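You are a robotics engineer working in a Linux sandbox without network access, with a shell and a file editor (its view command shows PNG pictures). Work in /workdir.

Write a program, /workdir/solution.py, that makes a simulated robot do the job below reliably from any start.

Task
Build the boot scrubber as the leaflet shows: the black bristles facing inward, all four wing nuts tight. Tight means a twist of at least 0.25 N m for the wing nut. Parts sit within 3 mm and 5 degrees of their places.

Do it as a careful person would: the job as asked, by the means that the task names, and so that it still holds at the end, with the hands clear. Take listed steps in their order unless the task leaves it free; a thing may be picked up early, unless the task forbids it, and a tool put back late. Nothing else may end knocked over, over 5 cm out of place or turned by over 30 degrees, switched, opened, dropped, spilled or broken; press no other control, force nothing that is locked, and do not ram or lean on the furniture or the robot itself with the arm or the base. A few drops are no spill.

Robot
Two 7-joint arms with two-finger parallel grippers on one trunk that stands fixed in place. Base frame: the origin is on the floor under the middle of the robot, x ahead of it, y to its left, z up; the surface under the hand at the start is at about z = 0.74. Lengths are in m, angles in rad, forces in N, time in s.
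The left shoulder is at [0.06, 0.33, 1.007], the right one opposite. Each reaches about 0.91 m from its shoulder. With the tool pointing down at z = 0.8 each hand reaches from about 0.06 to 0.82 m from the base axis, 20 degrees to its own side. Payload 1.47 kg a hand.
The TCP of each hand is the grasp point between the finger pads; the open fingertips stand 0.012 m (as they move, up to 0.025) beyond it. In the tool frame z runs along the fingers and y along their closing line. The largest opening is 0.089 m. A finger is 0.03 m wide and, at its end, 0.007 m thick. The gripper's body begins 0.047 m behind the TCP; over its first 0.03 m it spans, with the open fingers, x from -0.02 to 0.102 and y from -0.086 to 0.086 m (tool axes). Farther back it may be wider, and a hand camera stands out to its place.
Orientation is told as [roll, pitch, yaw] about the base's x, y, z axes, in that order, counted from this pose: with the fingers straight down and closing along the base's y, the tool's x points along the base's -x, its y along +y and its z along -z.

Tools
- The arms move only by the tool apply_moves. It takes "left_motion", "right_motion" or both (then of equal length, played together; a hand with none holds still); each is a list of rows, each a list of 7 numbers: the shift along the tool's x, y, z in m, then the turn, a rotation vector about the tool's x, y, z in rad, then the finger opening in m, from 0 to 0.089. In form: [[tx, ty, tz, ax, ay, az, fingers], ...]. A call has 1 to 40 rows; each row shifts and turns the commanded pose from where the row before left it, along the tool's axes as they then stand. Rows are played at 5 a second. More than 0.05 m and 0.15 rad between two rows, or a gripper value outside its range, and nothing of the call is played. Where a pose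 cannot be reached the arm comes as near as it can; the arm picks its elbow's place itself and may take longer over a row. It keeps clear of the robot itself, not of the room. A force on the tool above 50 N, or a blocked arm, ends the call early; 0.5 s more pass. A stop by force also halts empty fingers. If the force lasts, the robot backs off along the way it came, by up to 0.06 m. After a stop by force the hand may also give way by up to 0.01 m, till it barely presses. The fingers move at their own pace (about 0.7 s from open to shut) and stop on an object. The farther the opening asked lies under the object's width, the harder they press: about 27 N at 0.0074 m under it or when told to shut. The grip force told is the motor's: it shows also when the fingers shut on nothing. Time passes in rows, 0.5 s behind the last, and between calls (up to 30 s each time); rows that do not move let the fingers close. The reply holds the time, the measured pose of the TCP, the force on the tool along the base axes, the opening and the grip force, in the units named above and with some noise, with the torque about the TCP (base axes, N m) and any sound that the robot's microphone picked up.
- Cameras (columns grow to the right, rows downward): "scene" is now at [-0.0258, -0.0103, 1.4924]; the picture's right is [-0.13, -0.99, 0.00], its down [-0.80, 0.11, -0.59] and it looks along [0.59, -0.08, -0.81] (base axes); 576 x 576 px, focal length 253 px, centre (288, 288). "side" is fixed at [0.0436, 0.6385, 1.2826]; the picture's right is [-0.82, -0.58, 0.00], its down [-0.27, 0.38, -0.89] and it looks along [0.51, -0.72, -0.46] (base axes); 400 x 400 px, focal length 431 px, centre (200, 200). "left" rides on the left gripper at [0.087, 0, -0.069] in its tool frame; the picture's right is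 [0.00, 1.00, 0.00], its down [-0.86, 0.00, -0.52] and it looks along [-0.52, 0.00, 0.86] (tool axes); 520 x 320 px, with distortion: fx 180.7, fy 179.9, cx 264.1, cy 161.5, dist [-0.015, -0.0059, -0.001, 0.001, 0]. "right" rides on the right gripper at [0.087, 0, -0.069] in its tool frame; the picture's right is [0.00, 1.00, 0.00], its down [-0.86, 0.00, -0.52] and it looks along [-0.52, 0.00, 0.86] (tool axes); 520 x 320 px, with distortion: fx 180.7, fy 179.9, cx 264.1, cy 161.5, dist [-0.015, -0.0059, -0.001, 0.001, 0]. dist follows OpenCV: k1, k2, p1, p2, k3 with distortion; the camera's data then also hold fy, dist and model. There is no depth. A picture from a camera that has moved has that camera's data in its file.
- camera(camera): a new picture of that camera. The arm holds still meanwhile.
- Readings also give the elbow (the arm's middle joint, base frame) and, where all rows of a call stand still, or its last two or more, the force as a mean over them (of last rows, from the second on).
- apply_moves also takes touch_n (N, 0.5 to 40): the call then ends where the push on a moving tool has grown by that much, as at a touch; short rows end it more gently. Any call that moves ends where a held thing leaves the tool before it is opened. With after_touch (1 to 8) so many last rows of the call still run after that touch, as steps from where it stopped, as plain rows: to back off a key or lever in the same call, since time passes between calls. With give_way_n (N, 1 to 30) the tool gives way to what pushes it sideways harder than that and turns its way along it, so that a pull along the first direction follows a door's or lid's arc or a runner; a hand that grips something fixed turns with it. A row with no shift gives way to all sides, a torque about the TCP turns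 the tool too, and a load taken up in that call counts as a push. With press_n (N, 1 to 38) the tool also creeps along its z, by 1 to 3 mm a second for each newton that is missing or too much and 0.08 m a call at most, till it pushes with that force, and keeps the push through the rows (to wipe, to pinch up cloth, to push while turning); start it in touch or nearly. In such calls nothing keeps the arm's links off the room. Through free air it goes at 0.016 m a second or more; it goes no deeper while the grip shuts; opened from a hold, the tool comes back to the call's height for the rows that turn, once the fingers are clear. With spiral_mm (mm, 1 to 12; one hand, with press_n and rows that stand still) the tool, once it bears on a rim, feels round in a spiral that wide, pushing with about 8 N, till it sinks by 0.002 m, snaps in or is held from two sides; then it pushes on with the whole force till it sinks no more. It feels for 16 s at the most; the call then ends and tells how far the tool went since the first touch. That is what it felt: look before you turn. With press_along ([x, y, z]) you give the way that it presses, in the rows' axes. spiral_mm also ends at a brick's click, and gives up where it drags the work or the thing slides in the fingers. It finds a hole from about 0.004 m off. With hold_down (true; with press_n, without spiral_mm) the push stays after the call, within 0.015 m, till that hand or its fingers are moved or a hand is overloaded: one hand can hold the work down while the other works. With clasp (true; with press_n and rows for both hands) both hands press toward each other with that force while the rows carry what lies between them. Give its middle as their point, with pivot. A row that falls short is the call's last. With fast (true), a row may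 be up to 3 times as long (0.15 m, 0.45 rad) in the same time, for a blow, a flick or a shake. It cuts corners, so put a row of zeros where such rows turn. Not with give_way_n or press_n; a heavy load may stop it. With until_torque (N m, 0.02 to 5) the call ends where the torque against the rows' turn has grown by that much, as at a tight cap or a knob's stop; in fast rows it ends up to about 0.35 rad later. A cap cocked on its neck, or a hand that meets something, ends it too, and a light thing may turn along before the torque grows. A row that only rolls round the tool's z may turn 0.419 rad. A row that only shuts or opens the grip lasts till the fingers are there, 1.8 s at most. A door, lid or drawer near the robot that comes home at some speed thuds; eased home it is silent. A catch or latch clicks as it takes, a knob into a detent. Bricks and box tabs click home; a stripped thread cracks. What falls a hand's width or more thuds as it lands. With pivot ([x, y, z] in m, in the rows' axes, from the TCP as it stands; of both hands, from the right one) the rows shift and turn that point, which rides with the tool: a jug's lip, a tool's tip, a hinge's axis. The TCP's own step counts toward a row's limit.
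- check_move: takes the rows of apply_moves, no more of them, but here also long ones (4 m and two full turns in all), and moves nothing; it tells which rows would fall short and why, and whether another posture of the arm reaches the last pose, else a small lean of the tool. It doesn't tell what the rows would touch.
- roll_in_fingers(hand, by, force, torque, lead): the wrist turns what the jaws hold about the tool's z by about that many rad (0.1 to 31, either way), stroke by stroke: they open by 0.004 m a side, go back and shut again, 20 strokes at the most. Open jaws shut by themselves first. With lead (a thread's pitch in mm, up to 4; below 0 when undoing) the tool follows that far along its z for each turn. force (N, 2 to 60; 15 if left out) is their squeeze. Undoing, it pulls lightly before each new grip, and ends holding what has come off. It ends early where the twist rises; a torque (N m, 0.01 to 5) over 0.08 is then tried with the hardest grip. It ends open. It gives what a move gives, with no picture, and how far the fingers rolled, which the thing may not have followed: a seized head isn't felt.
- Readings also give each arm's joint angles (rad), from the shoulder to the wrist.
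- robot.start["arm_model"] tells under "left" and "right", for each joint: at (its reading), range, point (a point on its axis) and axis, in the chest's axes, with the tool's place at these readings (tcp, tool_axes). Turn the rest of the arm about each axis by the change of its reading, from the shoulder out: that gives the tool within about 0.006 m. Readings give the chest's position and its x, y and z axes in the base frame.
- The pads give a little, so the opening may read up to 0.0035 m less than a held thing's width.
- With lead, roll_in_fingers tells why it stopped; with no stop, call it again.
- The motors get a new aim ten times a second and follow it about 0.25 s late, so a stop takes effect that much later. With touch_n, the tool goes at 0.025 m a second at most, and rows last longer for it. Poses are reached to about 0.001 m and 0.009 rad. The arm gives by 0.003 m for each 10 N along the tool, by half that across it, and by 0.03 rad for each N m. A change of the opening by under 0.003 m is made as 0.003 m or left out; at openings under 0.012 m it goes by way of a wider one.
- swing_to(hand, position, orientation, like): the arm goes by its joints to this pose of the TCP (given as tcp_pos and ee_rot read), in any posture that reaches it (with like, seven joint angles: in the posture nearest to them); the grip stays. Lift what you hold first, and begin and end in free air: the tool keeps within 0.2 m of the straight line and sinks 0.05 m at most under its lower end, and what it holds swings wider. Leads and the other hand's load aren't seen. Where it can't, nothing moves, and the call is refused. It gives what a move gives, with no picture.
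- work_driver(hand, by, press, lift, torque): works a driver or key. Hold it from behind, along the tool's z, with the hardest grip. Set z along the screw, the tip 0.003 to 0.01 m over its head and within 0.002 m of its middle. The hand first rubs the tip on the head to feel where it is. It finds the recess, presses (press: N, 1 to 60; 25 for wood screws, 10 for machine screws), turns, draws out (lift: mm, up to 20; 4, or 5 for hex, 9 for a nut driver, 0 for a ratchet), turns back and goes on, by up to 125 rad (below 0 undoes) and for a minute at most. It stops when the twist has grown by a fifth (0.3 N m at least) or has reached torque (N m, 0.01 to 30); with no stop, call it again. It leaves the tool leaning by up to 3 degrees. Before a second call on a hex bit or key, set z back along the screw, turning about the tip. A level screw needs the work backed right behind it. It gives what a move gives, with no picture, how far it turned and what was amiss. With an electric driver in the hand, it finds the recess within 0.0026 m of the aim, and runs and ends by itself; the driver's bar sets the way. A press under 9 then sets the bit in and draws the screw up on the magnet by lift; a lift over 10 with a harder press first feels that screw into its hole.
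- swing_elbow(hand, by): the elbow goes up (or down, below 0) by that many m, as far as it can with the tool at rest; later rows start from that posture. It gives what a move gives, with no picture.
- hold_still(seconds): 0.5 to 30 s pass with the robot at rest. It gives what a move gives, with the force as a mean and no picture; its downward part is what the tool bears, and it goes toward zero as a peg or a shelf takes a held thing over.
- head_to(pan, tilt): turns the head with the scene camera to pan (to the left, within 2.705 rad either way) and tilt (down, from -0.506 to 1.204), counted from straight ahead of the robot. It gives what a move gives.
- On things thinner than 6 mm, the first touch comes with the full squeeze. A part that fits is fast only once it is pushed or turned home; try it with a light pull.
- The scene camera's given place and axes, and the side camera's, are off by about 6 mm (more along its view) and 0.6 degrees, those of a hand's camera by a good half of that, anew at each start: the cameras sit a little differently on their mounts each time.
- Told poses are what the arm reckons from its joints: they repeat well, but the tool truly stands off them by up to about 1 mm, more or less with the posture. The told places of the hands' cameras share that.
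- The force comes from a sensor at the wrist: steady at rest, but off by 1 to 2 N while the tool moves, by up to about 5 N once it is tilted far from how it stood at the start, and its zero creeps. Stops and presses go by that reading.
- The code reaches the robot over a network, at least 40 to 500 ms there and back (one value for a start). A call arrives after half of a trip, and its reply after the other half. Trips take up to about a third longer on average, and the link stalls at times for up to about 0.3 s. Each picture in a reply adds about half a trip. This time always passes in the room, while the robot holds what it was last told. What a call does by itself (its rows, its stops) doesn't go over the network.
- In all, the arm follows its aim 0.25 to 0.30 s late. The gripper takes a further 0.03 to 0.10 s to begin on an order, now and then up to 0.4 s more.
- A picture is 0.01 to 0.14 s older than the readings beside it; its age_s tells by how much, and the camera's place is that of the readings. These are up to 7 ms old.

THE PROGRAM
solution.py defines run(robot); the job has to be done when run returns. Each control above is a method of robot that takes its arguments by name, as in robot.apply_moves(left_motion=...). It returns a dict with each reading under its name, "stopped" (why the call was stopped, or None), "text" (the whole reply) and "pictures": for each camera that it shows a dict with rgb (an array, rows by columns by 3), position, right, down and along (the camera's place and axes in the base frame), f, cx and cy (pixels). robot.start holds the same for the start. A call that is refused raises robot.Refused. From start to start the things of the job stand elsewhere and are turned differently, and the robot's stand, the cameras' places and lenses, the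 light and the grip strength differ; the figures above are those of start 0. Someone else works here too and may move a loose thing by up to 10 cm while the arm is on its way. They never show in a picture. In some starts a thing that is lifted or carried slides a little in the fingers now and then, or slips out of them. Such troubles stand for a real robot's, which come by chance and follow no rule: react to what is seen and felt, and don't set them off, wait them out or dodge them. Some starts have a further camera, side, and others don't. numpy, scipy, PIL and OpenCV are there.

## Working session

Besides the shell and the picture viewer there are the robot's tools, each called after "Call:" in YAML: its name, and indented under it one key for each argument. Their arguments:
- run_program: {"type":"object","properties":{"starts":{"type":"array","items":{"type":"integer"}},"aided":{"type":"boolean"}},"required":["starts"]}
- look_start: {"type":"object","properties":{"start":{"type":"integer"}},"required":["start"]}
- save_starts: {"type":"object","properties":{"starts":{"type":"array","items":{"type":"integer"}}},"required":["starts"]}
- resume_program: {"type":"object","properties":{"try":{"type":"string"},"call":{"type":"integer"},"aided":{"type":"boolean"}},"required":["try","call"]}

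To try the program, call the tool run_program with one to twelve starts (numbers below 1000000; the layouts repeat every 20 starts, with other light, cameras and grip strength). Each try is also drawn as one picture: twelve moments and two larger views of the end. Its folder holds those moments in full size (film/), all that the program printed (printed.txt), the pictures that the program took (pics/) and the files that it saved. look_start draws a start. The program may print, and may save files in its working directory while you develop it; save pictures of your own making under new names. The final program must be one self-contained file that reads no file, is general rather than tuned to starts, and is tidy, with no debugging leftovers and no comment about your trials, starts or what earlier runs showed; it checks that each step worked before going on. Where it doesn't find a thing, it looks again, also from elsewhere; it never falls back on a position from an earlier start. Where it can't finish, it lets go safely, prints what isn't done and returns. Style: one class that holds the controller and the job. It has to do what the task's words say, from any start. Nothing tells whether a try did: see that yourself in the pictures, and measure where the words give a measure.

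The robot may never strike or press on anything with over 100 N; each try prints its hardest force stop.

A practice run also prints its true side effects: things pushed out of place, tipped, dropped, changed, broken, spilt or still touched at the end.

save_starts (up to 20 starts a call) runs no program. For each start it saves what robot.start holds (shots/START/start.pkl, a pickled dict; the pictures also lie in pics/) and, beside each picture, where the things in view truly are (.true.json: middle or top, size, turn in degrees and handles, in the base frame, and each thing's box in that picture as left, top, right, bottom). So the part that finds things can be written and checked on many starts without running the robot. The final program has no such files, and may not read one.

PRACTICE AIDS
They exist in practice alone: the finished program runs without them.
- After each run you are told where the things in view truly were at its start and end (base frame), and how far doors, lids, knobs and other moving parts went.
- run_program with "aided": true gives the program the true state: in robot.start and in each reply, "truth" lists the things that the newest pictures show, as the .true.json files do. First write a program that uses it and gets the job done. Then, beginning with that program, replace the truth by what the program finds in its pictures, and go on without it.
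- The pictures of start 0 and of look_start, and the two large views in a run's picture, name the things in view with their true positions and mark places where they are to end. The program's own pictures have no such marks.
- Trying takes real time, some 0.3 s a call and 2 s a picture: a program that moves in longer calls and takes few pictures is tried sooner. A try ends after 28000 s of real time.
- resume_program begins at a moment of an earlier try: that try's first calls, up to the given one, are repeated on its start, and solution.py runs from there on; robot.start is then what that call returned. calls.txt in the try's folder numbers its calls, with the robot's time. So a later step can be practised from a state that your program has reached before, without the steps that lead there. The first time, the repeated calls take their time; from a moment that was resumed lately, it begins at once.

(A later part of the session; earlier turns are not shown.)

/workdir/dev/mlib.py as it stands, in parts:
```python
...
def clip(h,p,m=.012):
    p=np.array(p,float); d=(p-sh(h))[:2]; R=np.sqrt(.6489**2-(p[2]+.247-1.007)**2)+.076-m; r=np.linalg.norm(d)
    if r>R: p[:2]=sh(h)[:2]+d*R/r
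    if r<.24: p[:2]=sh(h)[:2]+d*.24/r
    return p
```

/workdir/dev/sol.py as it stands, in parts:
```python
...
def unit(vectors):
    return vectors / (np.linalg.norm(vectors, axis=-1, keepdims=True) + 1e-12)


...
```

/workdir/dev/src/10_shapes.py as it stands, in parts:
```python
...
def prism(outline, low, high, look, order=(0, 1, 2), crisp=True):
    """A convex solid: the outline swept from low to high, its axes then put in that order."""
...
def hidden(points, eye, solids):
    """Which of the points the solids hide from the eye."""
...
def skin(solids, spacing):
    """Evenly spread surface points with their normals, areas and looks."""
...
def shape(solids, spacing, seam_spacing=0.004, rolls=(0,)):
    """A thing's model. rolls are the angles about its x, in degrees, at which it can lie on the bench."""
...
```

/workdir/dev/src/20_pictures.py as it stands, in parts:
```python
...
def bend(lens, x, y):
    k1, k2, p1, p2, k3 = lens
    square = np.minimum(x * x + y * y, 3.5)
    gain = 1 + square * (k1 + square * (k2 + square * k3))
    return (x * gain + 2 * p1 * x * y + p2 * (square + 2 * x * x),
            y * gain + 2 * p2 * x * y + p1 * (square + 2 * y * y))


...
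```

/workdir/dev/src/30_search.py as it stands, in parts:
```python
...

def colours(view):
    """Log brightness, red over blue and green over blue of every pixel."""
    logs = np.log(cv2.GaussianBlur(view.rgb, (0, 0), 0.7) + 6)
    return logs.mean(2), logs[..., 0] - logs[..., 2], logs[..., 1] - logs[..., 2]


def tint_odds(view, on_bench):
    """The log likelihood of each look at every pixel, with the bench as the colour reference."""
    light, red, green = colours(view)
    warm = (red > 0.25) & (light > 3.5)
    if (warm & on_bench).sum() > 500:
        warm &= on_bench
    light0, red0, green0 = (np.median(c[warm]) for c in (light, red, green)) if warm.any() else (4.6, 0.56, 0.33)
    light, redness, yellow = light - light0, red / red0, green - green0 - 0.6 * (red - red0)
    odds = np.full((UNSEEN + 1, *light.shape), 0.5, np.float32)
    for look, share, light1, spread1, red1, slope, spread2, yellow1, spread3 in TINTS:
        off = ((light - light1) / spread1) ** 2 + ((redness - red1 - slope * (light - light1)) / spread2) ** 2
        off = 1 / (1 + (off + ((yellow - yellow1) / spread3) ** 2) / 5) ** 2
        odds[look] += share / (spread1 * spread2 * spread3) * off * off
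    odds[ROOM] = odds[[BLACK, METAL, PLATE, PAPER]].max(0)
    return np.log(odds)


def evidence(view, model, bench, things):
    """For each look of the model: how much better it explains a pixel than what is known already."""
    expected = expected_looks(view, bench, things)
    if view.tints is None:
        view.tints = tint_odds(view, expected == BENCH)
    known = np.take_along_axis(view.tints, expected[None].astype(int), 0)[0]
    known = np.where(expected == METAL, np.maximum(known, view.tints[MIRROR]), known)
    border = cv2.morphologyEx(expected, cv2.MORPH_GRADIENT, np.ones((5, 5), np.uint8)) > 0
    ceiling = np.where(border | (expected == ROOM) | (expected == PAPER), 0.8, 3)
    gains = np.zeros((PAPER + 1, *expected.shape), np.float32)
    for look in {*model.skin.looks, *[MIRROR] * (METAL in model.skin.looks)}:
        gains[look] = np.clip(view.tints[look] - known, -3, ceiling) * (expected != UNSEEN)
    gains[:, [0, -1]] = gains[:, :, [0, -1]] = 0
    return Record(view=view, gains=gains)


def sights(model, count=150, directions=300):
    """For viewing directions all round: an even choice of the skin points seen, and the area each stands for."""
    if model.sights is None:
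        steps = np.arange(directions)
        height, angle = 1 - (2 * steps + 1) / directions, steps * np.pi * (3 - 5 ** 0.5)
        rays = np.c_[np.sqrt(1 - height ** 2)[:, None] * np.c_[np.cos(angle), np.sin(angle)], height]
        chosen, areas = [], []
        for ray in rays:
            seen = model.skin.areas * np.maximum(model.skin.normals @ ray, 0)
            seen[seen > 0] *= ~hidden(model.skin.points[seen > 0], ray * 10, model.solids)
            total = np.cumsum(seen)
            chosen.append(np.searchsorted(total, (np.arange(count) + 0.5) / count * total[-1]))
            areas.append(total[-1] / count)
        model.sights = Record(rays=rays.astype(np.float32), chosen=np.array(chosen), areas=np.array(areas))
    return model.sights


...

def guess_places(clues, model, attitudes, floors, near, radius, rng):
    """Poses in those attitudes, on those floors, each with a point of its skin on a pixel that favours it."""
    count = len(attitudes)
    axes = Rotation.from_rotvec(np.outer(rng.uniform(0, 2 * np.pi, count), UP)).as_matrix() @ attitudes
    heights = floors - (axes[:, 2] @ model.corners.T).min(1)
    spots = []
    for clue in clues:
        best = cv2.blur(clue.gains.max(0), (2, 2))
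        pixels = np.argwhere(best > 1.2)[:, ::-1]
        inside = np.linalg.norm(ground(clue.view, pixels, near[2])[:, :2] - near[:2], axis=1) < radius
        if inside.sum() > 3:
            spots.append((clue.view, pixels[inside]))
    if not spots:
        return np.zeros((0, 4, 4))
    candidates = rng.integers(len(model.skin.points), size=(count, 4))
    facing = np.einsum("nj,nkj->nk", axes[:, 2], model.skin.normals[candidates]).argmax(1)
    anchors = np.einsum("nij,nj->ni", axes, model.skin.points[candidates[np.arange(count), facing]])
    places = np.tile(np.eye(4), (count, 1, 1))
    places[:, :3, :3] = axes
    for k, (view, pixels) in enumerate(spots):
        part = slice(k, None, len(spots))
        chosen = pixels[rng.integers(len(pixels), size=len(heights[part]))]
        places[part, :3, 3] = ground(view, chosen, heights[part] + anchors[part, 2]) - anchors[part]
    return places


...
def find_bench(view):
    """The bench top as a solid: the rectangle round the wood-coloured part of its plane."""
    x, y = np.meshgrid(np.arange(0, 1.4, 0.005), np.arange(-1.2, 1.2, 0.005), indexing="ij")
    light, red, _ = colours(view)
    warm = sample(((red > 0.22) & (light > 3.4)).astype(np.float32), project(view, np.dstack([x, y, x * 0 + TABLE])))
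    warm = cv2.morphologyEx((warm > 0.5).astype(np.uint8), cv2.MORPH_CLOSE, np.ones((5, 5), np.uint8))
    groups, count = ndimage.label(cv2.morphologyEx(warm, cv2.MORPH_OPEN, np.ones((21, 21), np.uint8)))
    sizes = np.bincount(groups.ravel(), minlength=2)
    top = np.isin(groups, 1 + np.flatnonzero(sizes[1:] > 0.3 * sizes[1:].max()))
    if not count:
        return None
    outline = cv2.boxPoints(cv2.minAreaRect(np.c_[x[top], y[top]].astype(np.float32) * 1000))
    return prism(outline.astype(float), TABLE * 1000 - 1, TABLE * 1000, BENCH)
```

View /workdir/view/a0.png

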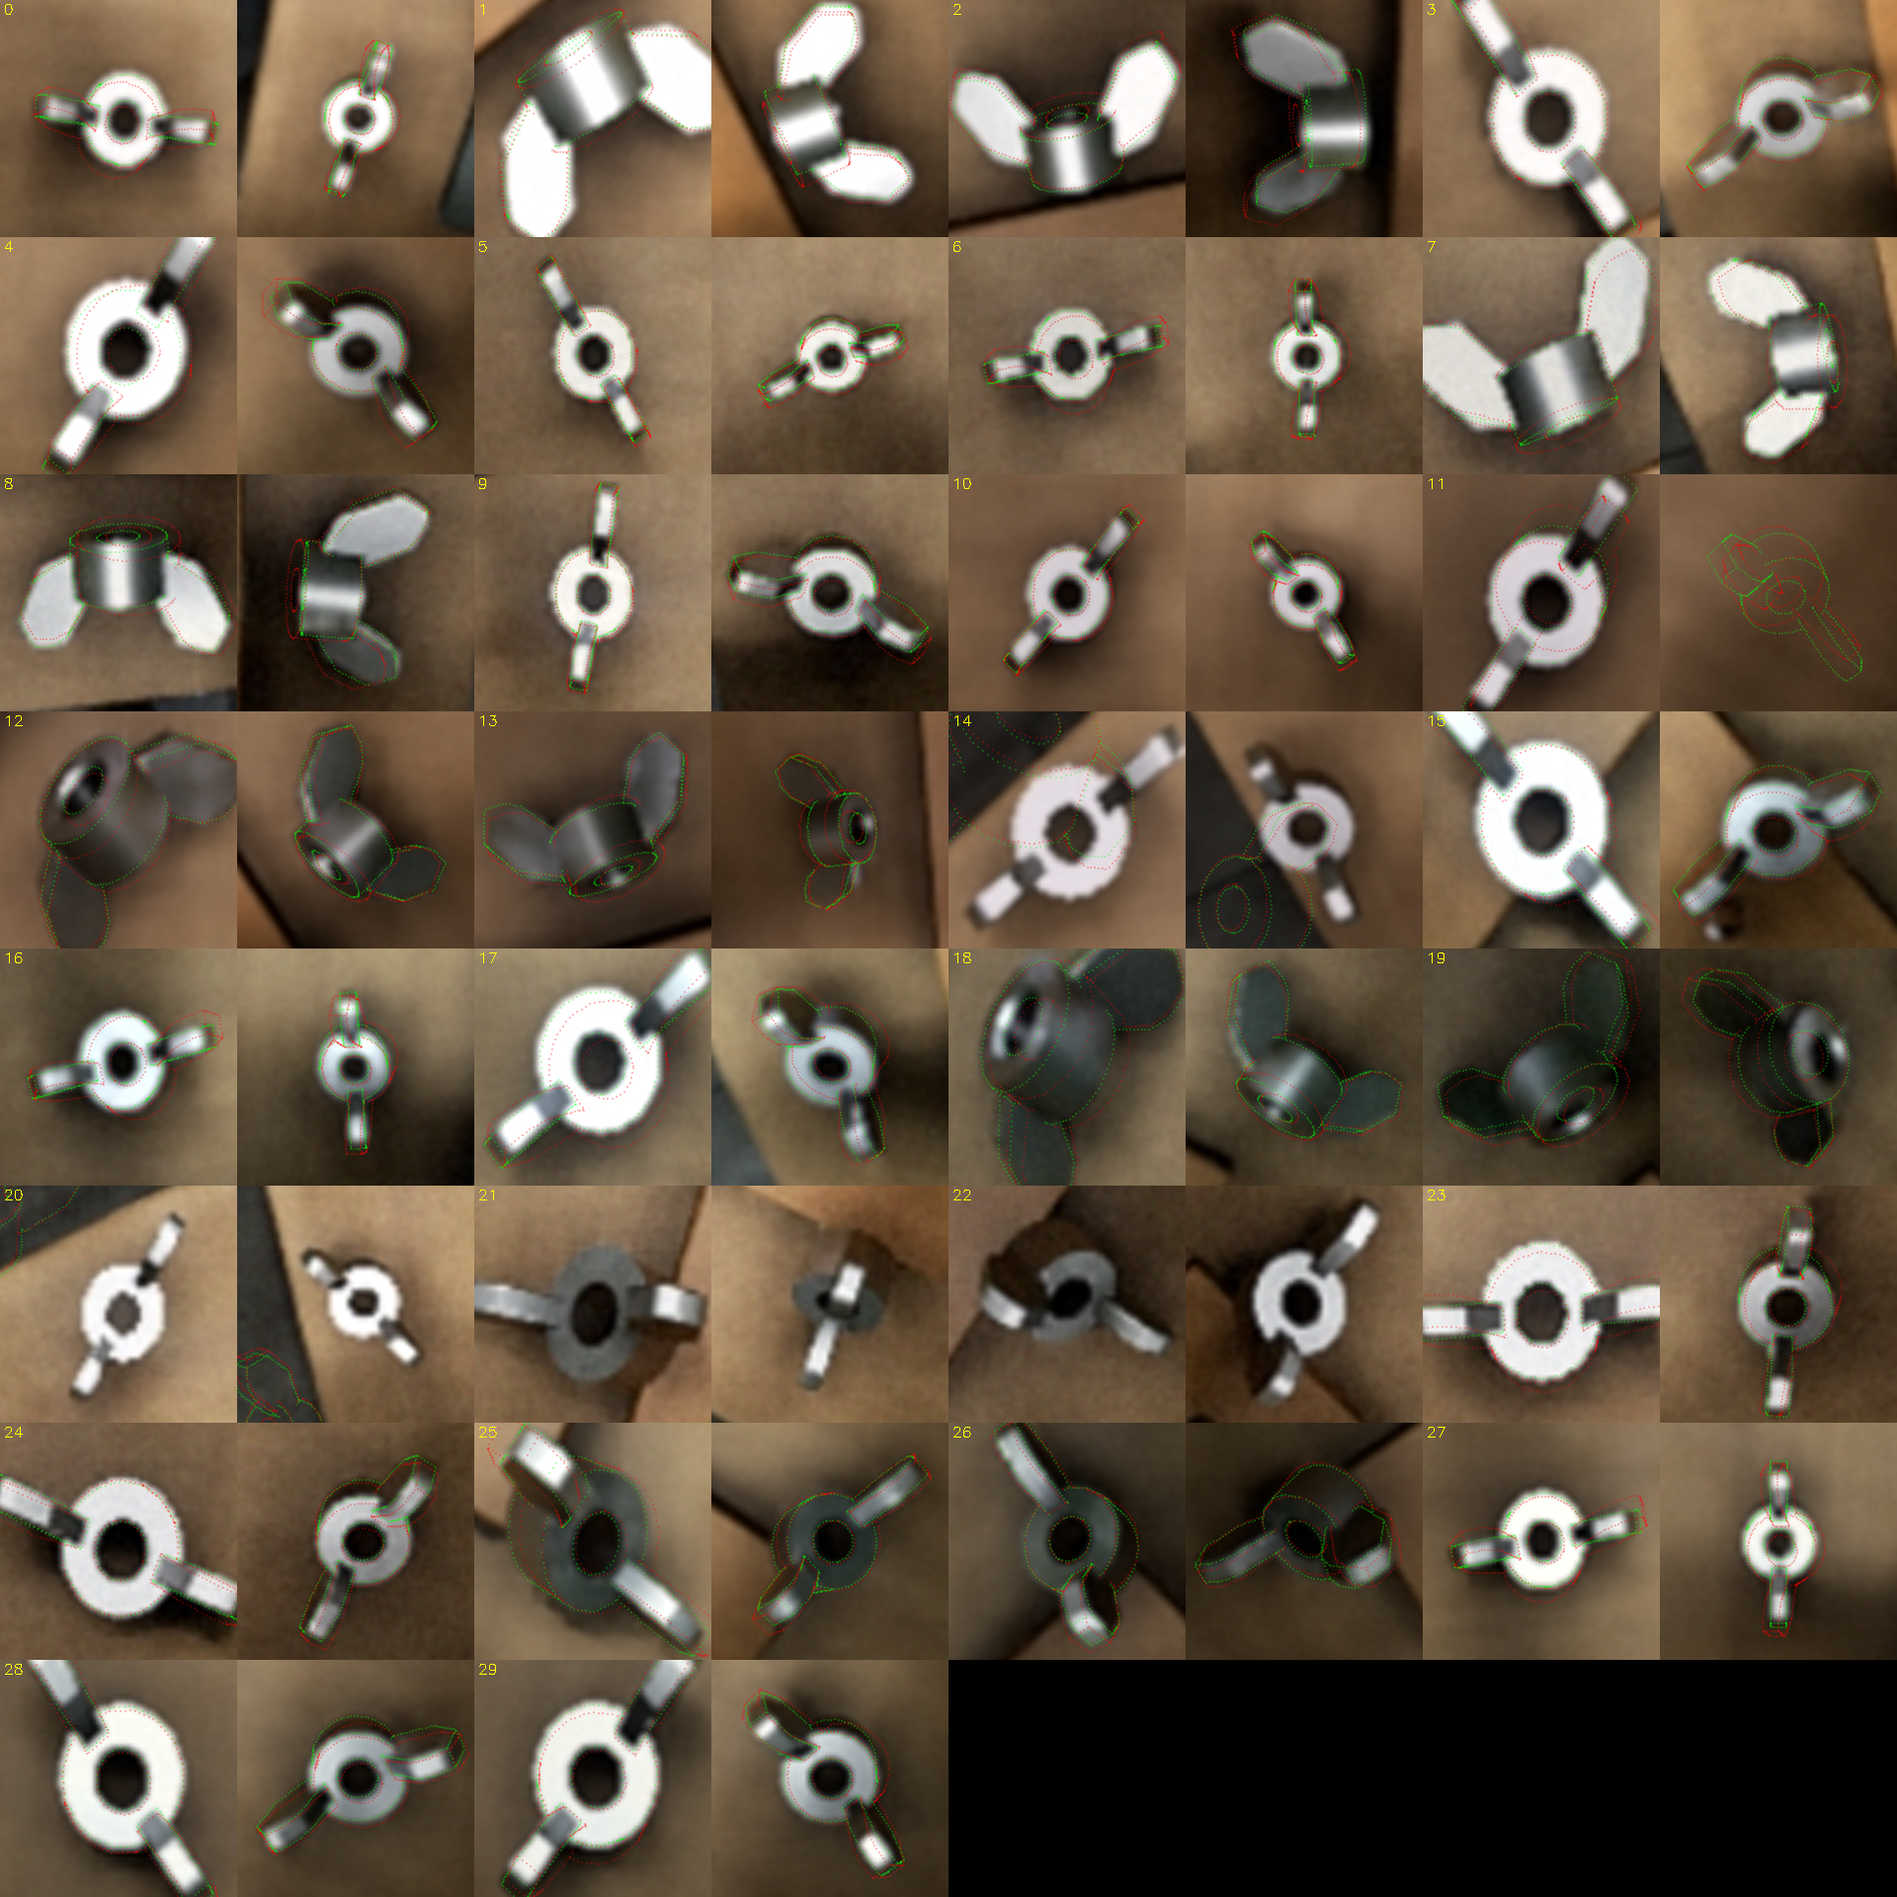

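```bash
cd /workdir/dev; python - <<'E'
s=open('src/30_search.py').read()
old=s[s.index('def tint_odds'):s.index('def evidence')]
new='''def tint_odds(view, expected):
    """The log likelihood of each look at every pixel, with the bench and the plate as colour references."""
    light, red, green = colours(view)
    warm = (red > 0.25) & (light > 3.5)
    if (warm & (expected == BENCH)).sum() > 500:
        warm &= expected == BENCH
    light0, red0, green0 = (np.median(c[warm]) for c in (light, red, green)) if warm.any() else (4.6, 0.56, 0.33)
    light, redness, yellow = light - light0, red / red0, green - green0 - 0.6 * (red - red0)
    tints = list(TINTS)
    if (expected == PLATE).sum() > 300:
        light1, red1, yellow1 = (np.median(c[expected == PLATE]) for c in (light, redness, yellow))
        tints.append((PLATE, 1.0, light1, 0.35, red1, 0.0, 0.14, yellow1, 0.025))
    odds = np.full((UNSEEN + 1, *light.shape), 0.5, np.float32)
    for look, share, light1, spread1, red1, slope, spread2, yellow1, spread3 in tints:
        off = ((light - light1) / spread1) ** 2 + ((redness - red1 - slope * (light - light1)) / spread2) ** 2
        off = 1 / (1 + (off + ((yellow - yellow1) / spread3) ** 2) / 5) ** 2
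        odds[look] += share / (spread1 * spread2 * spread3) * off * off
    odds[ROOM] = odds[[BLACK, METAL, PLATE, PAPER]].max(0)
    return np.log(odds)


'''
s=s.replace(old,new).replace("tint_odds(view, expected == BENCH)","tint_odds(view, expected)")
open('src/30_search.py','w').write(s)
E
python t_loc.py "wing nut" 1 '006*' | sed -n '12p;15p;21,23p'; python t_loc.py "wing nut" 1 '007*' | awk '{print}' | cut -d'>' -f2 | sort -t's' -k2 | head -12;  for k in "sole brush" "side brush" "mud bar"; do echo $k; python t_loc.py "$k" 0 | cut -c1-130; done
```

```text
11 15 [ 1.2 -0.6  0.9] tilt 36/0 yaw -3.4 m -61 q -0.1 -> [ 0.9 -0.9  2.5] tilt 15/0 yaw -0.8 s 0.36 0.2s
14 15 [-7.8 -3.8 21.4] tilt 127/0 yaw -37.4 m 2086 q 2.6 -> [-7.6 -3.8 21.7] tilt 130/0 yaw -31.4 s 0.19 0.2s
20 t6 [-27.  -18.4  28.5] tilt 48/0 yaw -56.2 m 2375 q 3.0 -> [-25.8 -18.   33.1] tilt 43/0 yaw -52.9 s 0.26 0.2s
21 t6 [-41.5 -11.4  10.9] tilt 60/35 yaw 64.3 m 1362 q 2.6 -> [-41.8 -11.3  11.4] tilt 54/35 yaw 63.6 s 0.37 0.2s
22 t6 [-45.4 -11.2  15.6] tilt 44/35 yaw 67.7 m 1493 q 2.5 -> [-45.7 -11.8  15.4] tilt 39/35 yaw 68.6 s 0.38 0.2s
 [-23.1  10.9  15.9] tilt 150/0 yaw -9.2 s 0.14 0.2s
 [-14.9  -4.9   7.2] tilt 120/0 yaw 63.2 s 0.30 0.2s
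 [-28.   -2.4  22.2] tilt 114/0 yaw 86.5 s 0.30 0.2s
 [-42.7 -35.7  23.9] tilt 64/0 yaw 16.2 s 0.30 0.2s
 [-9.8 -1.4 26. ] tilt 31/0 yaw 34.5 s 0.30 0.2s
 [-24.9   2.   12.9] tilt 47/0 yaw 33.6 s 0.32 0.3s
 [0.2 0.4 3.5] tilt 14/0 yaw -0.6 s 0.70 0.2s
 [ 0.1  0.2 -1.4] tilt 2/0 yaw 0.7 s 0.73 0.2s
 [-0.2 -0.4  1.1] tilt 8/0 yaw 0.1 s 0.73 0.2s
 [-0.5 -0.   0.2] tilt 12/0 yaw 0.7 s 0.74 0.3s
 [ 0.4 -0.3 -0.2] tilt 3/0 yaw -0.6 s 0.76 0.2s
 [0.4 0.1 0.4] tilt 1/0 yaw -0.2 s 0.76 0.2s
sole brush
0 10 [-3.7  0.2  0. ] tilt 0/0 yaw 1.2 m 20041 q 2.0 -> [-0.6  0.   0. ] tilt 0/0 yaw 0.6 s 0.78 0.2s
1 10 [2.8 1.8 0. ] tilt 0/0 yaw -0.5 m 23484 q 2.3 -> [-0.1  0.9  0. ] tilt 0/0 yaw -0.3 s 0.91 0.1s
2 11 [-2.8 -0.6  0. ] tilt 0/0 yaw 0.1 m 25159 q 2.5 -> [-0.1  0.   0. ] tilt 0/0 yaw 0.0 s 0.86 0.2s
3 11 [-2.6 -2.3  0. ] tilt 0/0 yaw 0.0 m 11657 q 1.1 -> [0.  0.3 0. ] tilt 0/0 yaw -0.4 s 0.86 0.2s
4 15 [-2.4  0.4  0. ] tilt 0/0 yaw -0.3 m 10483 q 1.0 -> [0.8 1.3 0. ] tilt 0/0 yaw 0.3 s 0.99 0.1s
5 15 [-2.2 -2.4  0. ] tilt 0/0 yaw -0.2 m 20021 q 2.0 -> [-0.  -0.4  0. ] tilt 0/0 yaw -0.1 s 0.89 0.1s
6 t4 [-2.1 -0.9  0. ] tilt 0/0 yaw -0.3 m 27404 q 2.7 -> [-0.  -0.1  0. ] tilt 0/0 yaw -0.6 s 0.88 0.1s
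7 t4 [-2.5  0.7  0. ] tilt 0/0 yaw -0.6 m 19145 q 1.8 -> [-0.4  0.1  0. ] tilt 0/0 yaw -0.1 s 0.86 0.1s
8 t6 [-2.3 -1.2  0. ] tilt 0/0 yaw 0.6 m 17136 q 1.7 -> [ 0.8 -0.5  0. ] tilt 0/0 yaw -0.4 s 0.90 0.1s
9 t6 [23.  -1.7  0. ] tilt 0/0 yaw -0.8 m 8803 q 1.0 -> [21.1 -2.4  0. ] tilt 0/0 yaw -0.4 s 0.58 0.1s
10 t9 [-3.8 -0.9  0. ] tilt 0/0 yaw 0.6 m 23622 q 2.3 -> [-1.1 -0.2  0. ] tilt 0/0 yaw 0.1 s 0.83 0.1s
11 t9 [14.4  0.4  0. ] tilt 0/0 yaw 1.5 m 15509 q 1.6 -> [16.2  0.6  0. ] tilt 0/0 yaw 0.1 s 0.67 0.1s
12 20 [-2.6  1.2  0. ] tilt 0/0 yaw -0.1 m 20866 q 2.1 -> [0.2 0.1 0. ] tilt 0/0 yaw 0.5 s 0.88 0.1s
13 20 [-2.4 -2.9  0. ] tilt 0/0 yaw 0.2 m 19716 q 1.9 -> [ 0.2 -0.4  0. ] tilt 0/0 yaw -0.3 s 0.86 0.1s
14 21 [0.5 2.1 0. ] tilt 0/0 yaw -0.3 m 23783 q 2.3 -> [-0.9 -0.1  0. ] tilt 0/0 yaw 0.1 s 0.96 0.1s
15 21 [14.8 -1.3  0. ] tilt 0/0 yaw -0.0 m 18442 q 1.9 -> [17.8  0.7  0. ] tilt 0/0 yaw -1.4 s 0.56 0.1s
16 22 [-2.3 -2.6  0. ] tilt 0/0 yaw 0.2 m 23216 q 2.3 -> [ 0.3 -0.5  0. ] tilt 0/0 yaw 0.4 s 0.88 0.1s
17 22 [148.4 -73.2   0. ] tilt 0/0 yaw -46.9 m 535 q 1.4 -> [148.  -72.8   0. ] tilt 0/0 yaw -47.3 s 0.30 0.1s
18 23 [-4.2 -0.   0. ] tilt 0/0 yaw -0.3 m 20682 q 2.1 -> [-1.2  0.7  0. ] tilt 0/0 yaw -0.4 s 0.89 0.1s
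19 23 [14.8 -0.6  0. ] tilt 0/0 yaw -0.2 m 17801 q 1.8 -> [17.1  0.2  0. ] tilt 0/0 yaw 0.6 s 0.67 0.1s
20 25 [2.  2.3 0. ] tilt 0/0 yaw -0.1 m 27283 q 2.5 -> [0.1 0.6 0. ] tilt 0/0 yaw -0.2 s 0.98 0.1s
21 25 [15.6 -2.   0. ] tilt 0/0 yaw 0.0 m 15177 q 1.6 -> [17.1 -0.5  0. ] tilt 0/0 yaw 1.2 s 0.76 0.1s
22 27 [24.7  8.8  0. ] tilt 0/0 yaw 1.6 m 5248 q 0.5 -> [25.1  9.3  0. ] tilt 0/0 yaw 1.2 s 0.47 0.1s
23 27 [-2.5  1.1  0. ] tilt 0/0 yaw 0.2 m 13580 q 1.3 -> [-0.2  0.1  0. ] tilt 0/0 yaw -0.2 s 0.90 0.1s
24 28 [-3.2 -1.5  0. ] tilt 0/0 yaw 0.3 m 18367 q 1.8 -> [-0.1  0.5  0. ] tilt 0/0 yaw 0.3 s 0.87 0.1s
25 28 [-1.8  1.5  0. ] tilt 0/0 yaw 0.0 m 15945 q 1.5 -> [1.3 0.5 0. ] tilt 0/0 yaw -0.3 s 0.85 0.1s
26 32 [1.4 3.4 0. ] tilt 0/0 yaw -1.7 m 28979 q 2.9 -> [-1.3  1.4  0. ] tilt 0/0 yaw -1.6 s 0.59 0.1s
27 32 [-2.6 -2.9  0. ] tilt 0/0 yaw 0.5 m 21000 q 2.1 -> [-0.5 -0.5  0. ] tilt 0/0 yaw -0.2 s 0.78 0.1s
28 33 [-3.   0.4  0. ] tilt 0/0 yaw -0.8 m 24918 q 2.4 -> [-0.1 -0.9  0. ] tilt 0/0 yaw -0.4 s 0.92 0.1s
29 33 [ 2. -3.  0.] tilt 0/0 yaw 0.5 m 22540 q 2.2 -> [-0.5 -0.3  0. ] tilt 0/0 yaw 0.3 s 0.94 0.1s
30 34 [3.1 2.7 0. ] tilt 0/0 yaw -0.9 m 25142 q 2.5 -> [0.6 0.5 0. ] tilt 0/0 yaw -0.1 s 0.97 0.1s
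31 34 [-2.6 -3.1  0. ] tilt 0/0 yaw -0.1 m 16714 q 1.7 -> [ 0.6 -0.1  0. ] tilt 0/0 yaw 0.4 s 0.81 0.1s
32 36 [-1.9 -1.9  0. ] tilt 0/0 yaw 0.7 m 21261 q 2.1 -> [ 0.2 -0.5  0. ] tilt 0/0 yaw -0.0 s 0.89 0.1s
33 36 [16.1 -0.5  0. ] tilt 0/0 yaw -0.6 m 16264 q 1.7 -> [16.5  0.7  0. ] tilt 0/0 yaw -0.4 s 0.62 0.1s
34 37 [-2.2 -0.6  0. ] tilt 0/0 yaw 0.0 m 16719 q 1.6 -> [-0.3 -0.   0. ] tilt 0/0 yaw 0.1 s 0.90 0.1s
35 37 [16.1  2.9  0. ] tilt 0/0 yaw 0.9 m 14775 q 1.5 -> [18.   1.7  0. ] tilt 0/0 yaw 0.3 s 0.61 0.1s
side brush
0 10 [0.8 0.  0. ] tilt 0/0 yaw 1.9 m 26564 q 2.8 -> [ 0.2 -0.1  0. ] tilt 0/0 yaw -0.0 s 1.00 0.1s
1 10 [-0.4  0.8  0. ] tilt 0/0 yaw -0.3 m 25196 q 2.6 -> [0.1 1.5 0. ] tilt 0/0 yaw -0.1 s 0.99 0.1s
2 11 [ 0.2 -1.1  0. ] tilt 0/0 yaw -1.4 m 15836 q 1.7 -> [ 0.7 -0.3  0. ] tilt 0/0 yaw -0.6 s 0.99 0.1s
3 11 [-0.1  1.1  0. ] tilt 0/0 yaw -0.2 m 12950 q 1.3 -> [1.2 0.5 0. ] tilt 0/0 yaw -0.2 s 0.99 0.1s
4 15 [0.4 0.9 0. ] tilt 0/0 yaw -0.7 m 25139 q 2.7 -> [0.9 0.9 0. ] tilt 0/0 yaw 0.4 s 1.00 0.1s
5 15 [-0.  -1.3  0. ] tilt 0/0 yaw 0.6 m 28859 q 2.8 -> [ 0.1 -0.2  0. ] tilt 0/0 yaw 0.5 s 1.00 0.1s
6 t4 [-1.2  1.3  0. ] tilt 0/0 yaw -0.4 m 27945 q 2.9 -> [-1.2  0.4  0. ] tilt 0/0 yaw -0.4 s 0.99 0.1s
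7 t4 [-0.5 -3.8  0. ] tilt 0/0 yaw -1.4 m 26645 q 2.5 -> [-0.4  0.8  0. ] tilt 0/0 yaw -0.3 s 0.99 0.1s
8 t6 [-0.6  1.6  0. ] tilt 0/0 yaw 1.0 m 25043 q 2.4 -> [0.3 0.2 0. ] tilt 0/0 yaw 0.0 s 1.00 0.1s
9 t6 [-0.4 -3.4  0. ] tilt 0/0 yaw -1.1 m 24050 q 2.5 -> [ 1.1 -1.1  0. ] tilt 0/0 yaw -0.2 s 1.00 0.1s
10 t9 [-1.  -0.6  0. ] tilt 0/0 yaw 0.2 m 27289 q 2.7 -> [-0.1 -1.   0. ] tilt 0/0 yaw -0.4 s 1.00 0.1s
11 t9 [-1.  -0.8  0. ] tilt 0/0 yaw 0.1 m 12099 q 1.3 -> [-0.5  0.   0. ] tilt 0/0 yaw 0.4 s 1.00 0.1s
12 20 [ 2.2 -0.   0. ] tilt 0/0 yaw -1.0 m 27250 q 2.8 -> [-0.2 -0.4  0. ] tilt 0/0 yaw -0.4 s 0.99 0.1s
13 20 [-0.2 -0.4  0. ] tilt 0/0 yaw -1.3 m 14612 q 1.6 -> [ 0.4 -0.9  0. ] tilt 0/0 yaw -0.6 s 1.00 0.1s
14 21 [-3.4  0.4  0. ] tilt 0/0 yaw 0.5 m 17097 q 1.7 -> [-0.6 -0.2  0. ] tilt 0/0 yaw -0.4 s 1.00 0.1s
15 21 [175.2  -4.3   0. ] tilt 0/0 yaw -21.6 m 1656 q 2.4 -> [172.   -2.7   0. ] tilt 0/0 yaw -18.9 s 0.25 0.1s
16 22 [1.5 0.9 0. ] tilt 0/0 yaw 1.2 m 28394 q 2.8 -> [-0.2 -0.7  0. ] tilt 0/0 yaw -0.3 s 1.00 0.1s
17 22 [ 1.4 -1.5  0. ] tilt 0/0 yaw -0.4 m 23448 q 2.4 -> [0.9 0.4 0. ] tilt 0/0 yaw -0.3 s 0.97 0.1s
18 23 [-0.5  1.6  0. ] tilt 0/0 yaw 1.8 m 25286 q 2.6 -> [-0.5  1.4  0. ] tilt 0/0 yaw 0.2 s 1.00 0.1s
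19 23 [0.5 0.7 0. ] tilt 0/0 yaw -2.0 m 22882 q 2.2 -> [-0.1  1.3  0. ] tilt 0/0 yaw -0.4 s 1.00 0.1s
20 25 [ 1.4 -0.3  0. ] tilt 0/0 yaw -0.6 m 29482 q 2.9 -> [-0.3  0.2  0. ] tilt 0/0 yaw -0.1 s 1.00 0.1s
21 25 [-1.5 -1.5  0. ] tilt 0/0 yaw -1.0 m 18023 q 1.8 -> [ 0.1 -0.4  0. ] tilt 0/0 yaw -0.3 s 1.00 0.1s
22 27 [ 0.1 -1.1  0. ] tilt 0/0 yaw -0.6 m 25703 q 2.7 -> [ 0.9 -0.2  0. ] tilt 0/0 yaw -0.4 s 1.00 0.1s
23 27 [-1.  -0.9  0. ] tilt 0/0 yaw -0.4 m 13801 q 1.5 -> [-0.1  0.2  0. ] tilt 0/0 yaw -0.1 s 1.00 0.1s
24 28 [0.8 0.  0. ] tilt 0/0 yaw 1.1 m 27793 q 2.8 -> [ 0.3 -0.3  0. ] tilt 0/0 yaw -0.3 s 1.00 0.1s
25 28 [ 0.6 -2.5  0. ] tilt 0/0 yaw 0.1 m 24002 q 2.4 -> [0.7 0.1 0. ] tilt 0/0 yaw 0.6 s 1.00 0.1s
26 32 [2.2 0.6 0. ] tilt 0/0 yaw 1.7 m 28998 q 2.8 -> [-0.6  0.2  0. ] tilt 0/0 yaw 0.5 s 1.00 0.1s
27 32 [ 1.1 -0.   0. ] tilt 0/0 yaw 0.1 m 27687 q 2.9 -> [0. 0. 0.] tilt 0/0 yaw 0.4 s 1.00 0.1s
28 33 [-1.  -2.5  0. ] tilt 0/0 yaw 0.9 m 27964 q 2.9 -> [ 0.2 -0.9  0. ] tilt 0/0 yaw 0.1 s 1.00 0.1s
29 33 [170.8  31.1   0. ] tilt 0/0 yaw -7.6 m 2311 q 2.5 -> [168.3  33.3   0. ] tilt 0/0 yaw -6.6 s 0.23 0.1s
30 34 [ 2.5 -0.5  0. ] tilt 0/0 yaw -1.4 m 29021 q 2.8 -> [ 0.5 -0.6  0. ] tilt 0/0 yaw 0.3 s 1.00 0.1s
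31 34 [ 1.1 -1.7  0. ] tilt 0/0 yaw -1.0 m 26625 q 2.6 -> [ 0.9 -0.2  0. ] tilt 0/0 yaw 0.2 s 1.00 0.1s
32 36 [ 2.2 -0.4  0. ] tilt 0/0 yaw 0.8 m 26320 q 2.6 -> [ 0.4 -1.2  0. ] tilt 0/0 yaw -0.2 s 0.99 0.1s
33 36 [  8.1 -31.5   0. ] tilt 0/0 yaw 4.3 m 3956 q 0.4 -> [  7.7 -28.4   0. ] tilt 0/0 yaw 3.6 s 0.17 0.1s
34 37 [-0.4  2.9  0. ] tilt 0/0 yaw 1.8 m 25993 q 2.7 -> [-0.7  0.7  0. ] tilt 0/0 yaw 0.5 s 0.97 0.1s
35 37 [-0.4  0.1  0. ] tilt 0/0 yaw 1.5 m 7938 q 0.9 -> [-0.3 -0.3  0. ] tilt 0/0 yaw 0.3 s 1.00 0.1s
mud bar
0 10 [-80.6 -12.1   0.5] tilt 0/0 yaw -0.2 m 12286 q 3.0 -> [-81.  -14.6   0.5] tilt 0/0 yaw -1.6 s 0.40 0.1s
1 11 [-96.1 -15.    0.5] tilt 0/0 yaw -21.4 m 13627 q 2.9 -> [-94.3 -16.    0.5] tilt 0/0 yaw -19.9 s 0.41 0.1s
2 15 [-69.8  -9.5   0.5] tilt 0/0 yaw 11.8 m 7616 q 2.9 -> [-70.   -7.5   0.5] tilt 0/0 yaw 11.9 s 0.33 0.1s
3 t4 [-64.1   0.1   0.5] tilt 0/0 yaw -3.1 m 11626 q 2.9 -> [-66.7  -3.6   0.5] tilt 0/0 yaw -2.9 s 0.36 0.1s
4 t6 [-95.7   2.8   0.5] tilt 0/0 yaw -4.2 m 13085 q 3.0 -> [-94.7   2.7   0.5] tilt 0/0 yaw -5.2 s 0.23 0.1s
5 t9 [ 0.5 -0.7  0.5] tilt 0/0 yaw 0.4 m 3717 q 2.0 -> [-0.8  0.2  0.5] tilt 0/0 yaw 0.3 s 0.91 0.1s
6 20 [-68.6 -11.    0.5] tilt 0/0 yaw 11.1 m 4562 q 1.7 -> [-68.7 -12.3   0.5] tilt 0/0 yaw 11.2 s 0.34 0.1s
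7 21 [-49.5   8.1   0.5] tilt 0/0 yaw -2.5 m 7756 q 2.7 -> [-50.    7.9   0.5] tilt 0/0 yaw -1.2 s 0.39 0.1s
8 22 [-107.3  -13.     0.5] tilt 0/0 yaw 5.7 m 11612 q 2.9 -> [-105.9  -16.     0.5] tilt 0/0 yaw 7.1 s 0.36 0.1s
9 23 [-59.6 -13.5   0.5] tilt 0/0 yaw 9.1 m 7294 q 2.6 -> [-59.8 -15.9   0.5] tilt 0/0 yaw 9.2 s 0.39 0.1s
10 25 [-62.2 -18.4   0.5] tilt 0/0 yaw 8.7 m 4864 q 1.8 -> [-62.4 -18.7   0.5] tilt 0/0 yaw 8.8 s 0.34 0.1s
11 27 [-56.5 -32.6   0.5] tilt 0/0 yaw -5.3 m 10865 q 2.9 -> [-56.1 -32.7   0.5] tilt 0/0 yaw -5.2 s 0.45 0.1s
12 28 [-71.3 -37.2   0.5] tilt 0/0 yaw -9.9 m 10247 q 2.7 -> [-73.1 -36.4   0.5] tilt 0/0 yaw -9.8 s 0.48 0.1s
13 32 [-0.  -0.   0.5] tilt 0/0 yaw 1.2 m 5442 q 2.8 -> [-0.7  0.1  0.5] tilt 0/0 yaw 0.7 s 0.95 0.1s
14 33 [-67.6 -22.7   0.5] tilt 0/0 yaw 5.1 m 4012 q 1.5 -> [-67.9 -22.8   0.5] tilt 0/0 yaw 4.9 s 0.36 0.1s
15 34 [-68.8   3.    0.5] tilt 0/0 yaw 4.0 m 10696 q 3.0 -> [-69.8   2.9   0.5] tilt 0/0 yaw 4.2 s 0.30 0.1s
16 36 [-54.5  -4.    0.5] tilt 0/0 yaw 3.9 m 9316 q 3.0 -> [-53.6  -5.8   0.5] tilt 0/0 yaw 3.7 s 0.44 0.1s
17 37 [-86.3  -2.9   0.5] tilt 0/0 yaw -31.5 m 14212 q 3.0 -> [-83.   -0.6   0.5] tilt 0/0 yaw -33.5 s 0.18 0.1s
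```

View /workdir/view/a0.png

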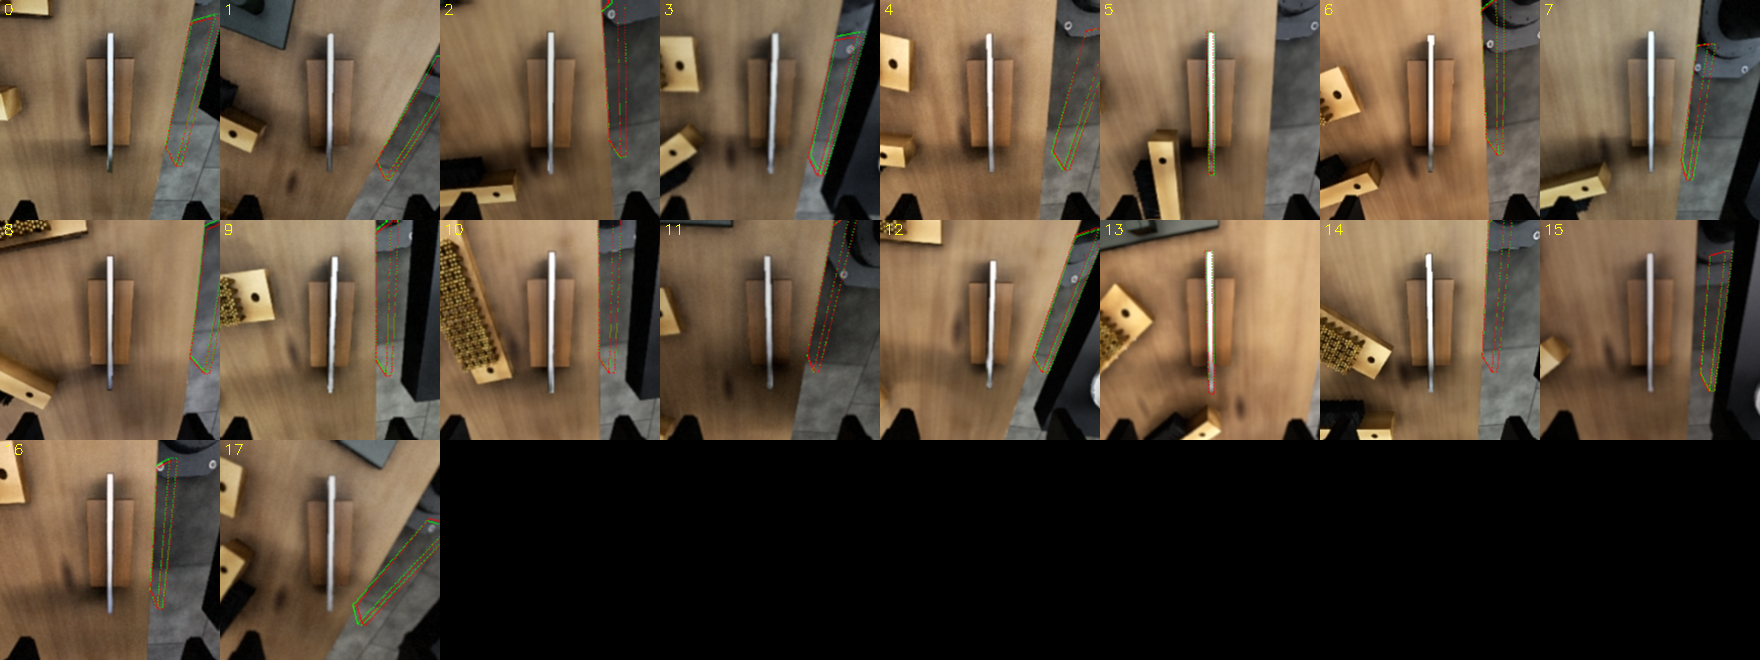

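```bash
cd /workdir/dev; python - <<'E'
s=open('src/30_search.py').read()
old=s[s.index('def sights'):s.index('def guess_places')]
new='''def sights(model, directions=300):
    """For viewing directions all round: an even choice of the skin points seen, and a halo of points just beside them."""
    if model.sights is None:
        steps = np.arange(directions)
        height, angle = 1 - (2 * steps + 1) / directions, steps * np.pi * (3 - 5 ** 0.5)
        rays = np.c_[np.sqrt(1 - height ** 2)[:, None] * np.c_[np.cos(angle), np.sin(angle)], height]
        hide = model.skin
        beside = hide.points + hide.normals * (0.003 + model.size[0] / 25)
        chosen, areas = [], []
        for ray in rays:
            seen = hide.areas * np.maximum(hide.normals @ ray, 0)
            seen[seen > 0] *= ~hidden(hide.points[seen > 0], ray * 10, model.solids)
            clear = ~hidden(beside - ray, ray * 1000, model.solids) * (1.01 - abs(hide.normals @ ray))
            chosen.append(np.r_[spread_over(seen, INSIDE), spread_over(clear, HALO) + len(beside)])
            areas.append(seen.sum() / INSIDE)
        chosen = np.array(chosen)
        model.sights = Record(rays=rays.astype(np.float32), chosen=chosen % len(beside), areas=np.array(areas),
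                              points=np.vstack([hide.points, beside]).astype(np.float32)[chosen])
    return model.sights


def spread_over(weights, count):
    total = np.cumsum(weights)
    return np.searchsorted(total, (np.arange(count) + 0.5) / count * total[-1])


def match(clues, model, places, distances):
    """How well each pose explains the pictures: the summed gain, and the area it was summed over."""
    table, total, covered = sights(model), 0, 0
    axes, origins = places[:, :3, :3].astype(np.float32), places[:, :3, 3].astype(np.float32)
    for clue, usual in zip(clues, distances):
        camera = clue.view.place.astype(np.float32)
        eye = np.einsum("nij,ni->nj", axes, camera[:3, 3] - origins) - model.middle.astype(np.float32)
        sight = unit(eye)
        direction = (sight @ table.rays.T).argmax(1)
        chosen = table.chosen[direction]
        points = table.points[direction] @ (axes.transpose(0, 2, 1) @ camera[:3, :3])
        points += ((origins - camera[:3, 3]) @ camera[:3, :3])[:, None]
        looks = model.skin.looks[chosen]
        if METAL in model.skin.looks:
            rise = (2 * (sight @ model.skin.normals.T) * (axes[:, 2] @ model.skin.normals.T)
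                    - (sight * axes[:, 2]).sum(1)[:, None])
            mirrors = (np.take_along_axis(rise, chosen, 1) < -0.05) & (np.arange(INSIDE + HALO) < INSIDE)
            looks = np.where((looks == METAL) & mirrors, MIRROR, looks)
        depth = np.maximum(points[..., 2], 0.005)
        pixel = [(bent * float(f) + float(c) + 0.5).clip(0, size - 1).astype(np.int32) for bent, f, c, size in zip(
            bend(clue.view.lens, points[..., 0] / depth, points[..., 1] / depth),
            clue.view.focal, clue.view.centre, clue.gains.shape[:0:-1])]
        gains = clue.gains[looks, pixel[1], pixel[0]]
        area = table.areas[direction] * (usual / np.linalg.norm(eye, axis=1)) ** 2
        total += (gains[:, :INSIDE].sum(1) - gains[:, INSIDE:].clip(0).sum(1) * INSIDE / HALO) * area
        covered += (gains[:, :INSIDE] != 0).sum(1) * area
    return total, covered


'''
s=s.replace(old,new).replace('''def colours(view):''','''INSIDE, HALO = 150, 60              # points by which a pose is judged, on the thing and beside it


def colours(view):''',1)
s=s.replace("return prism(outline.astype(float), TABLE","outline = outline - unit(outline - outline.mean(0)) * 20.0\n    return prism(outline.astype(float), TABLE")
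open('src/30_search.py','w').write(s)
E
python t_loc.py "wing nut" 1 | awk '$(NF-1)<0.7'; for k in "mud bar" "side brush" "sole brush" ; do echo $k; python t_loc.py "$k" 0 | awk '$(NF-1)<0.77'; done
```

```text
1 10 [0.9 1.4 3.6] tilt 114/90 yaw -0.8 m 1257 q 2.1 -> [ 0.2  1.2 -0.4] tilt 102/90 yaw 0.2 s 0.55 0.2s
2 10 [ 1.  -0.5  4.8] tilt 115/90 yaw 0.0 m 1300 q 2.3 -> [0.4 0.7 1.7] tilt 112/90 yaw 0.4 s 0.50 0.3s
11 15 [ 0.9 -4.1  6.4] tilt 44/0 yaw -12.0 m -100 q -0.2 -> [ 0.4 -4.   2.9] tilt 46/0 yaw -4.3 s 0.29 0.2s
18 t4 [1.4 0.8 5.3] tilt 140/124 yaw 0.1 m 1466 q 2.3 -> [0.2 0.5 0.5] tilt 129/124 yaw -0.6 s 0.66 0.3s
19 t4 [-0.3 -0.4  3.3] tilt 132/124 yaw 0.1 m 1071 q 1.8 -> [-0.1  0.5 -1. ] tilt 125/124 yaw -0.1 s 0.64 0.3s
77 37 [-4.9 16.  -0.9] tilt 89/0 yaw 63.4 m 928 q 1.9 -> [-4.5 15.3  1.3] tilt 84/0 yaw 60.4 s 0.33 0.3s
mud bar
0 10 [-79.8 -27.9   0.5] tilt 0/0 yaw -0.2 m 8465 q 2.4 -> [-81.1 -26.5   0.5] tilt 0/0 yaw -1.6 s 0.42 0.2s
1 11 [-110.5  -19.3    0.5] tilt 0/0 yaw -25.8 m 5965 q 1.4 -> [-108.3  -16.     0.5] tilt 0/0 yaw -24.9 s 0.40 0.2s
3 t4 [-2.5  0.2  0.5] tilt 0/0 yaw -0.1 m 3922 q 2.1 -> [-0.5  0.5  0.5] tilt 0/0 yaw 0.2 s 0.62 0.2s
4 t6 [-83.9 -12.8   0.5] tilt 0/0 yaw -3.0 m 7163 q 1.9 -> [-81.1 -13.1   0.5] tilt 0/0 yaw -3.6 s 0.28 0.1s
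8 22 [-107.1  -11.3    0.5] tilt 0/0 yaw 4.3 m 10010 q 2.3 -> [-105.9  -12.1    0.5] tilt 0/0 yaw 7.1 s 0.34 0.1s
11 27 [-55.7 -30.    0.5] tilt 0/0 yaw -6.2 m 8885 q 2.4 -> [-55.9 -32.7   0.5] tilt 0/0 yaw -5.2 s 0.44 0.1s
12 28 [-73.6 -40.7   0.5] tilt 0/0 yaw -9.2 m 9460 q 2.4 -> [-73.2 -40.6   0.5] tilt 0/0 yaw -9.8 s 0.50 0.1s
15 34 [-59.8  -5.1   0.5] tilt 0/0 yaw 0.5 m 7941 q 2.3 -> [-55.   -2.8   0.5] tilt 0/0 yaw 4.0 s 0.30 0.1s
16 36 [-53.6 -18.7   0.5] tilt 0/0 yaw 3.8 m 3957 q 1.5 -> [-53.8 -19.    0.5] tilt 0/0 yaw 3.8 s 0.47 0.1s
17 37 [-77.6   7.7   0.5] tilt 0/0 yaw -25.8 m 8356 q 1.9 -> [-75.3  10.5   0.5] tilt 0/0 yaw -22.2 s 0.39 0.1s
side brush
15 21 [172.8 -13.3   0. ] tilt 0/0 yaw -27.7 m 1562 q 2.3 -> [172.3 -13.4   0. ] tilt 0/0 yaw -26.2 s 0.08 0.1s
29 33 [167.9  48.8   0. ] tilt 0/0 yaw 3.5 m 2300 q 2.5 -> [164.   48.3   0. ] tilt 0/0 yaw 3.4 s 0.47 0.1s
33 36 [171.6  30.9   0. ] tilt 0/0 yaw 0.0 m 2138 q 2.3 -> [167.5  30.7   0. ] tilt 0/0 yaw 1.7 s 0.53 0.1s
sole brush
9 t6 [23.8 -2.   0. ] tilt 0/0 yaw -0.6 m 9347 q 1.0 -> [21.1 -2.5  0. ] tilt 0/0 yaw -0.2 s 0.64 0.1s
11 t9 [14.7 -1.4  0. ] tilt 0/0 yaw 0.4 m 14761 q 1.5 -> [16.2  0.5  0. ] tilt 0/0 yaw 0.2 s 0.69 0.1s
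15 21 [14.9 -1.3  0. ] tilt 0/0 yaw -0.0 m 18346 q 1.9 -> [17.6  0.5  0. ] tilt 0/0 yaw -1.3 s 0.52 0.1s
17 22 [170.1 -30.3   0. ] tilt 0/0 yaw -0.8 m 742 q 0.8 -> [168.  -30.4   0. ] tilt 0/0 yaw -0.1 s 0.42 0.1s
19 23 [14.8 -0.5  0. ] tilt 0/0 yaw 0.4 m 17933 q 1.8 -> [17.   0.2  0. ] tilt 0/0 yaw 0.6 s 0.64 0.1s
22 27 [22.2  8.5  0. ] tilt 0/0 yaw 1.9 m 4598 q 0.5 -> [20.1  6.7  0. ] tilt 0/0 yaw 0.3 s 0.53 0.1s
26 32 [ 2.2 -0.8  0. ] tilt 0/0 yaw 1.5 m 29219 q 2.8 -> [ 0.9 -2.2  0. ] tilt 0/0 yaw 1.2 s 0.61 0.1s
33 36 [-2.1 -3.9  0. ] tilt 0/0 yaw 0.2 m 16676 q 1.6 -> [-0.1 -1.8  0. ] tilt 0/0 yaw -0.3 s 0.66 0.1s
35 37 [16.2 -1.4  0. ] tilt 0/0 yaw -2.4 m 14811 q 1.5 -> [18.4 -0.8  0. ] tilt 0/0 yaw -0.5 s 0.56 0.1s
```

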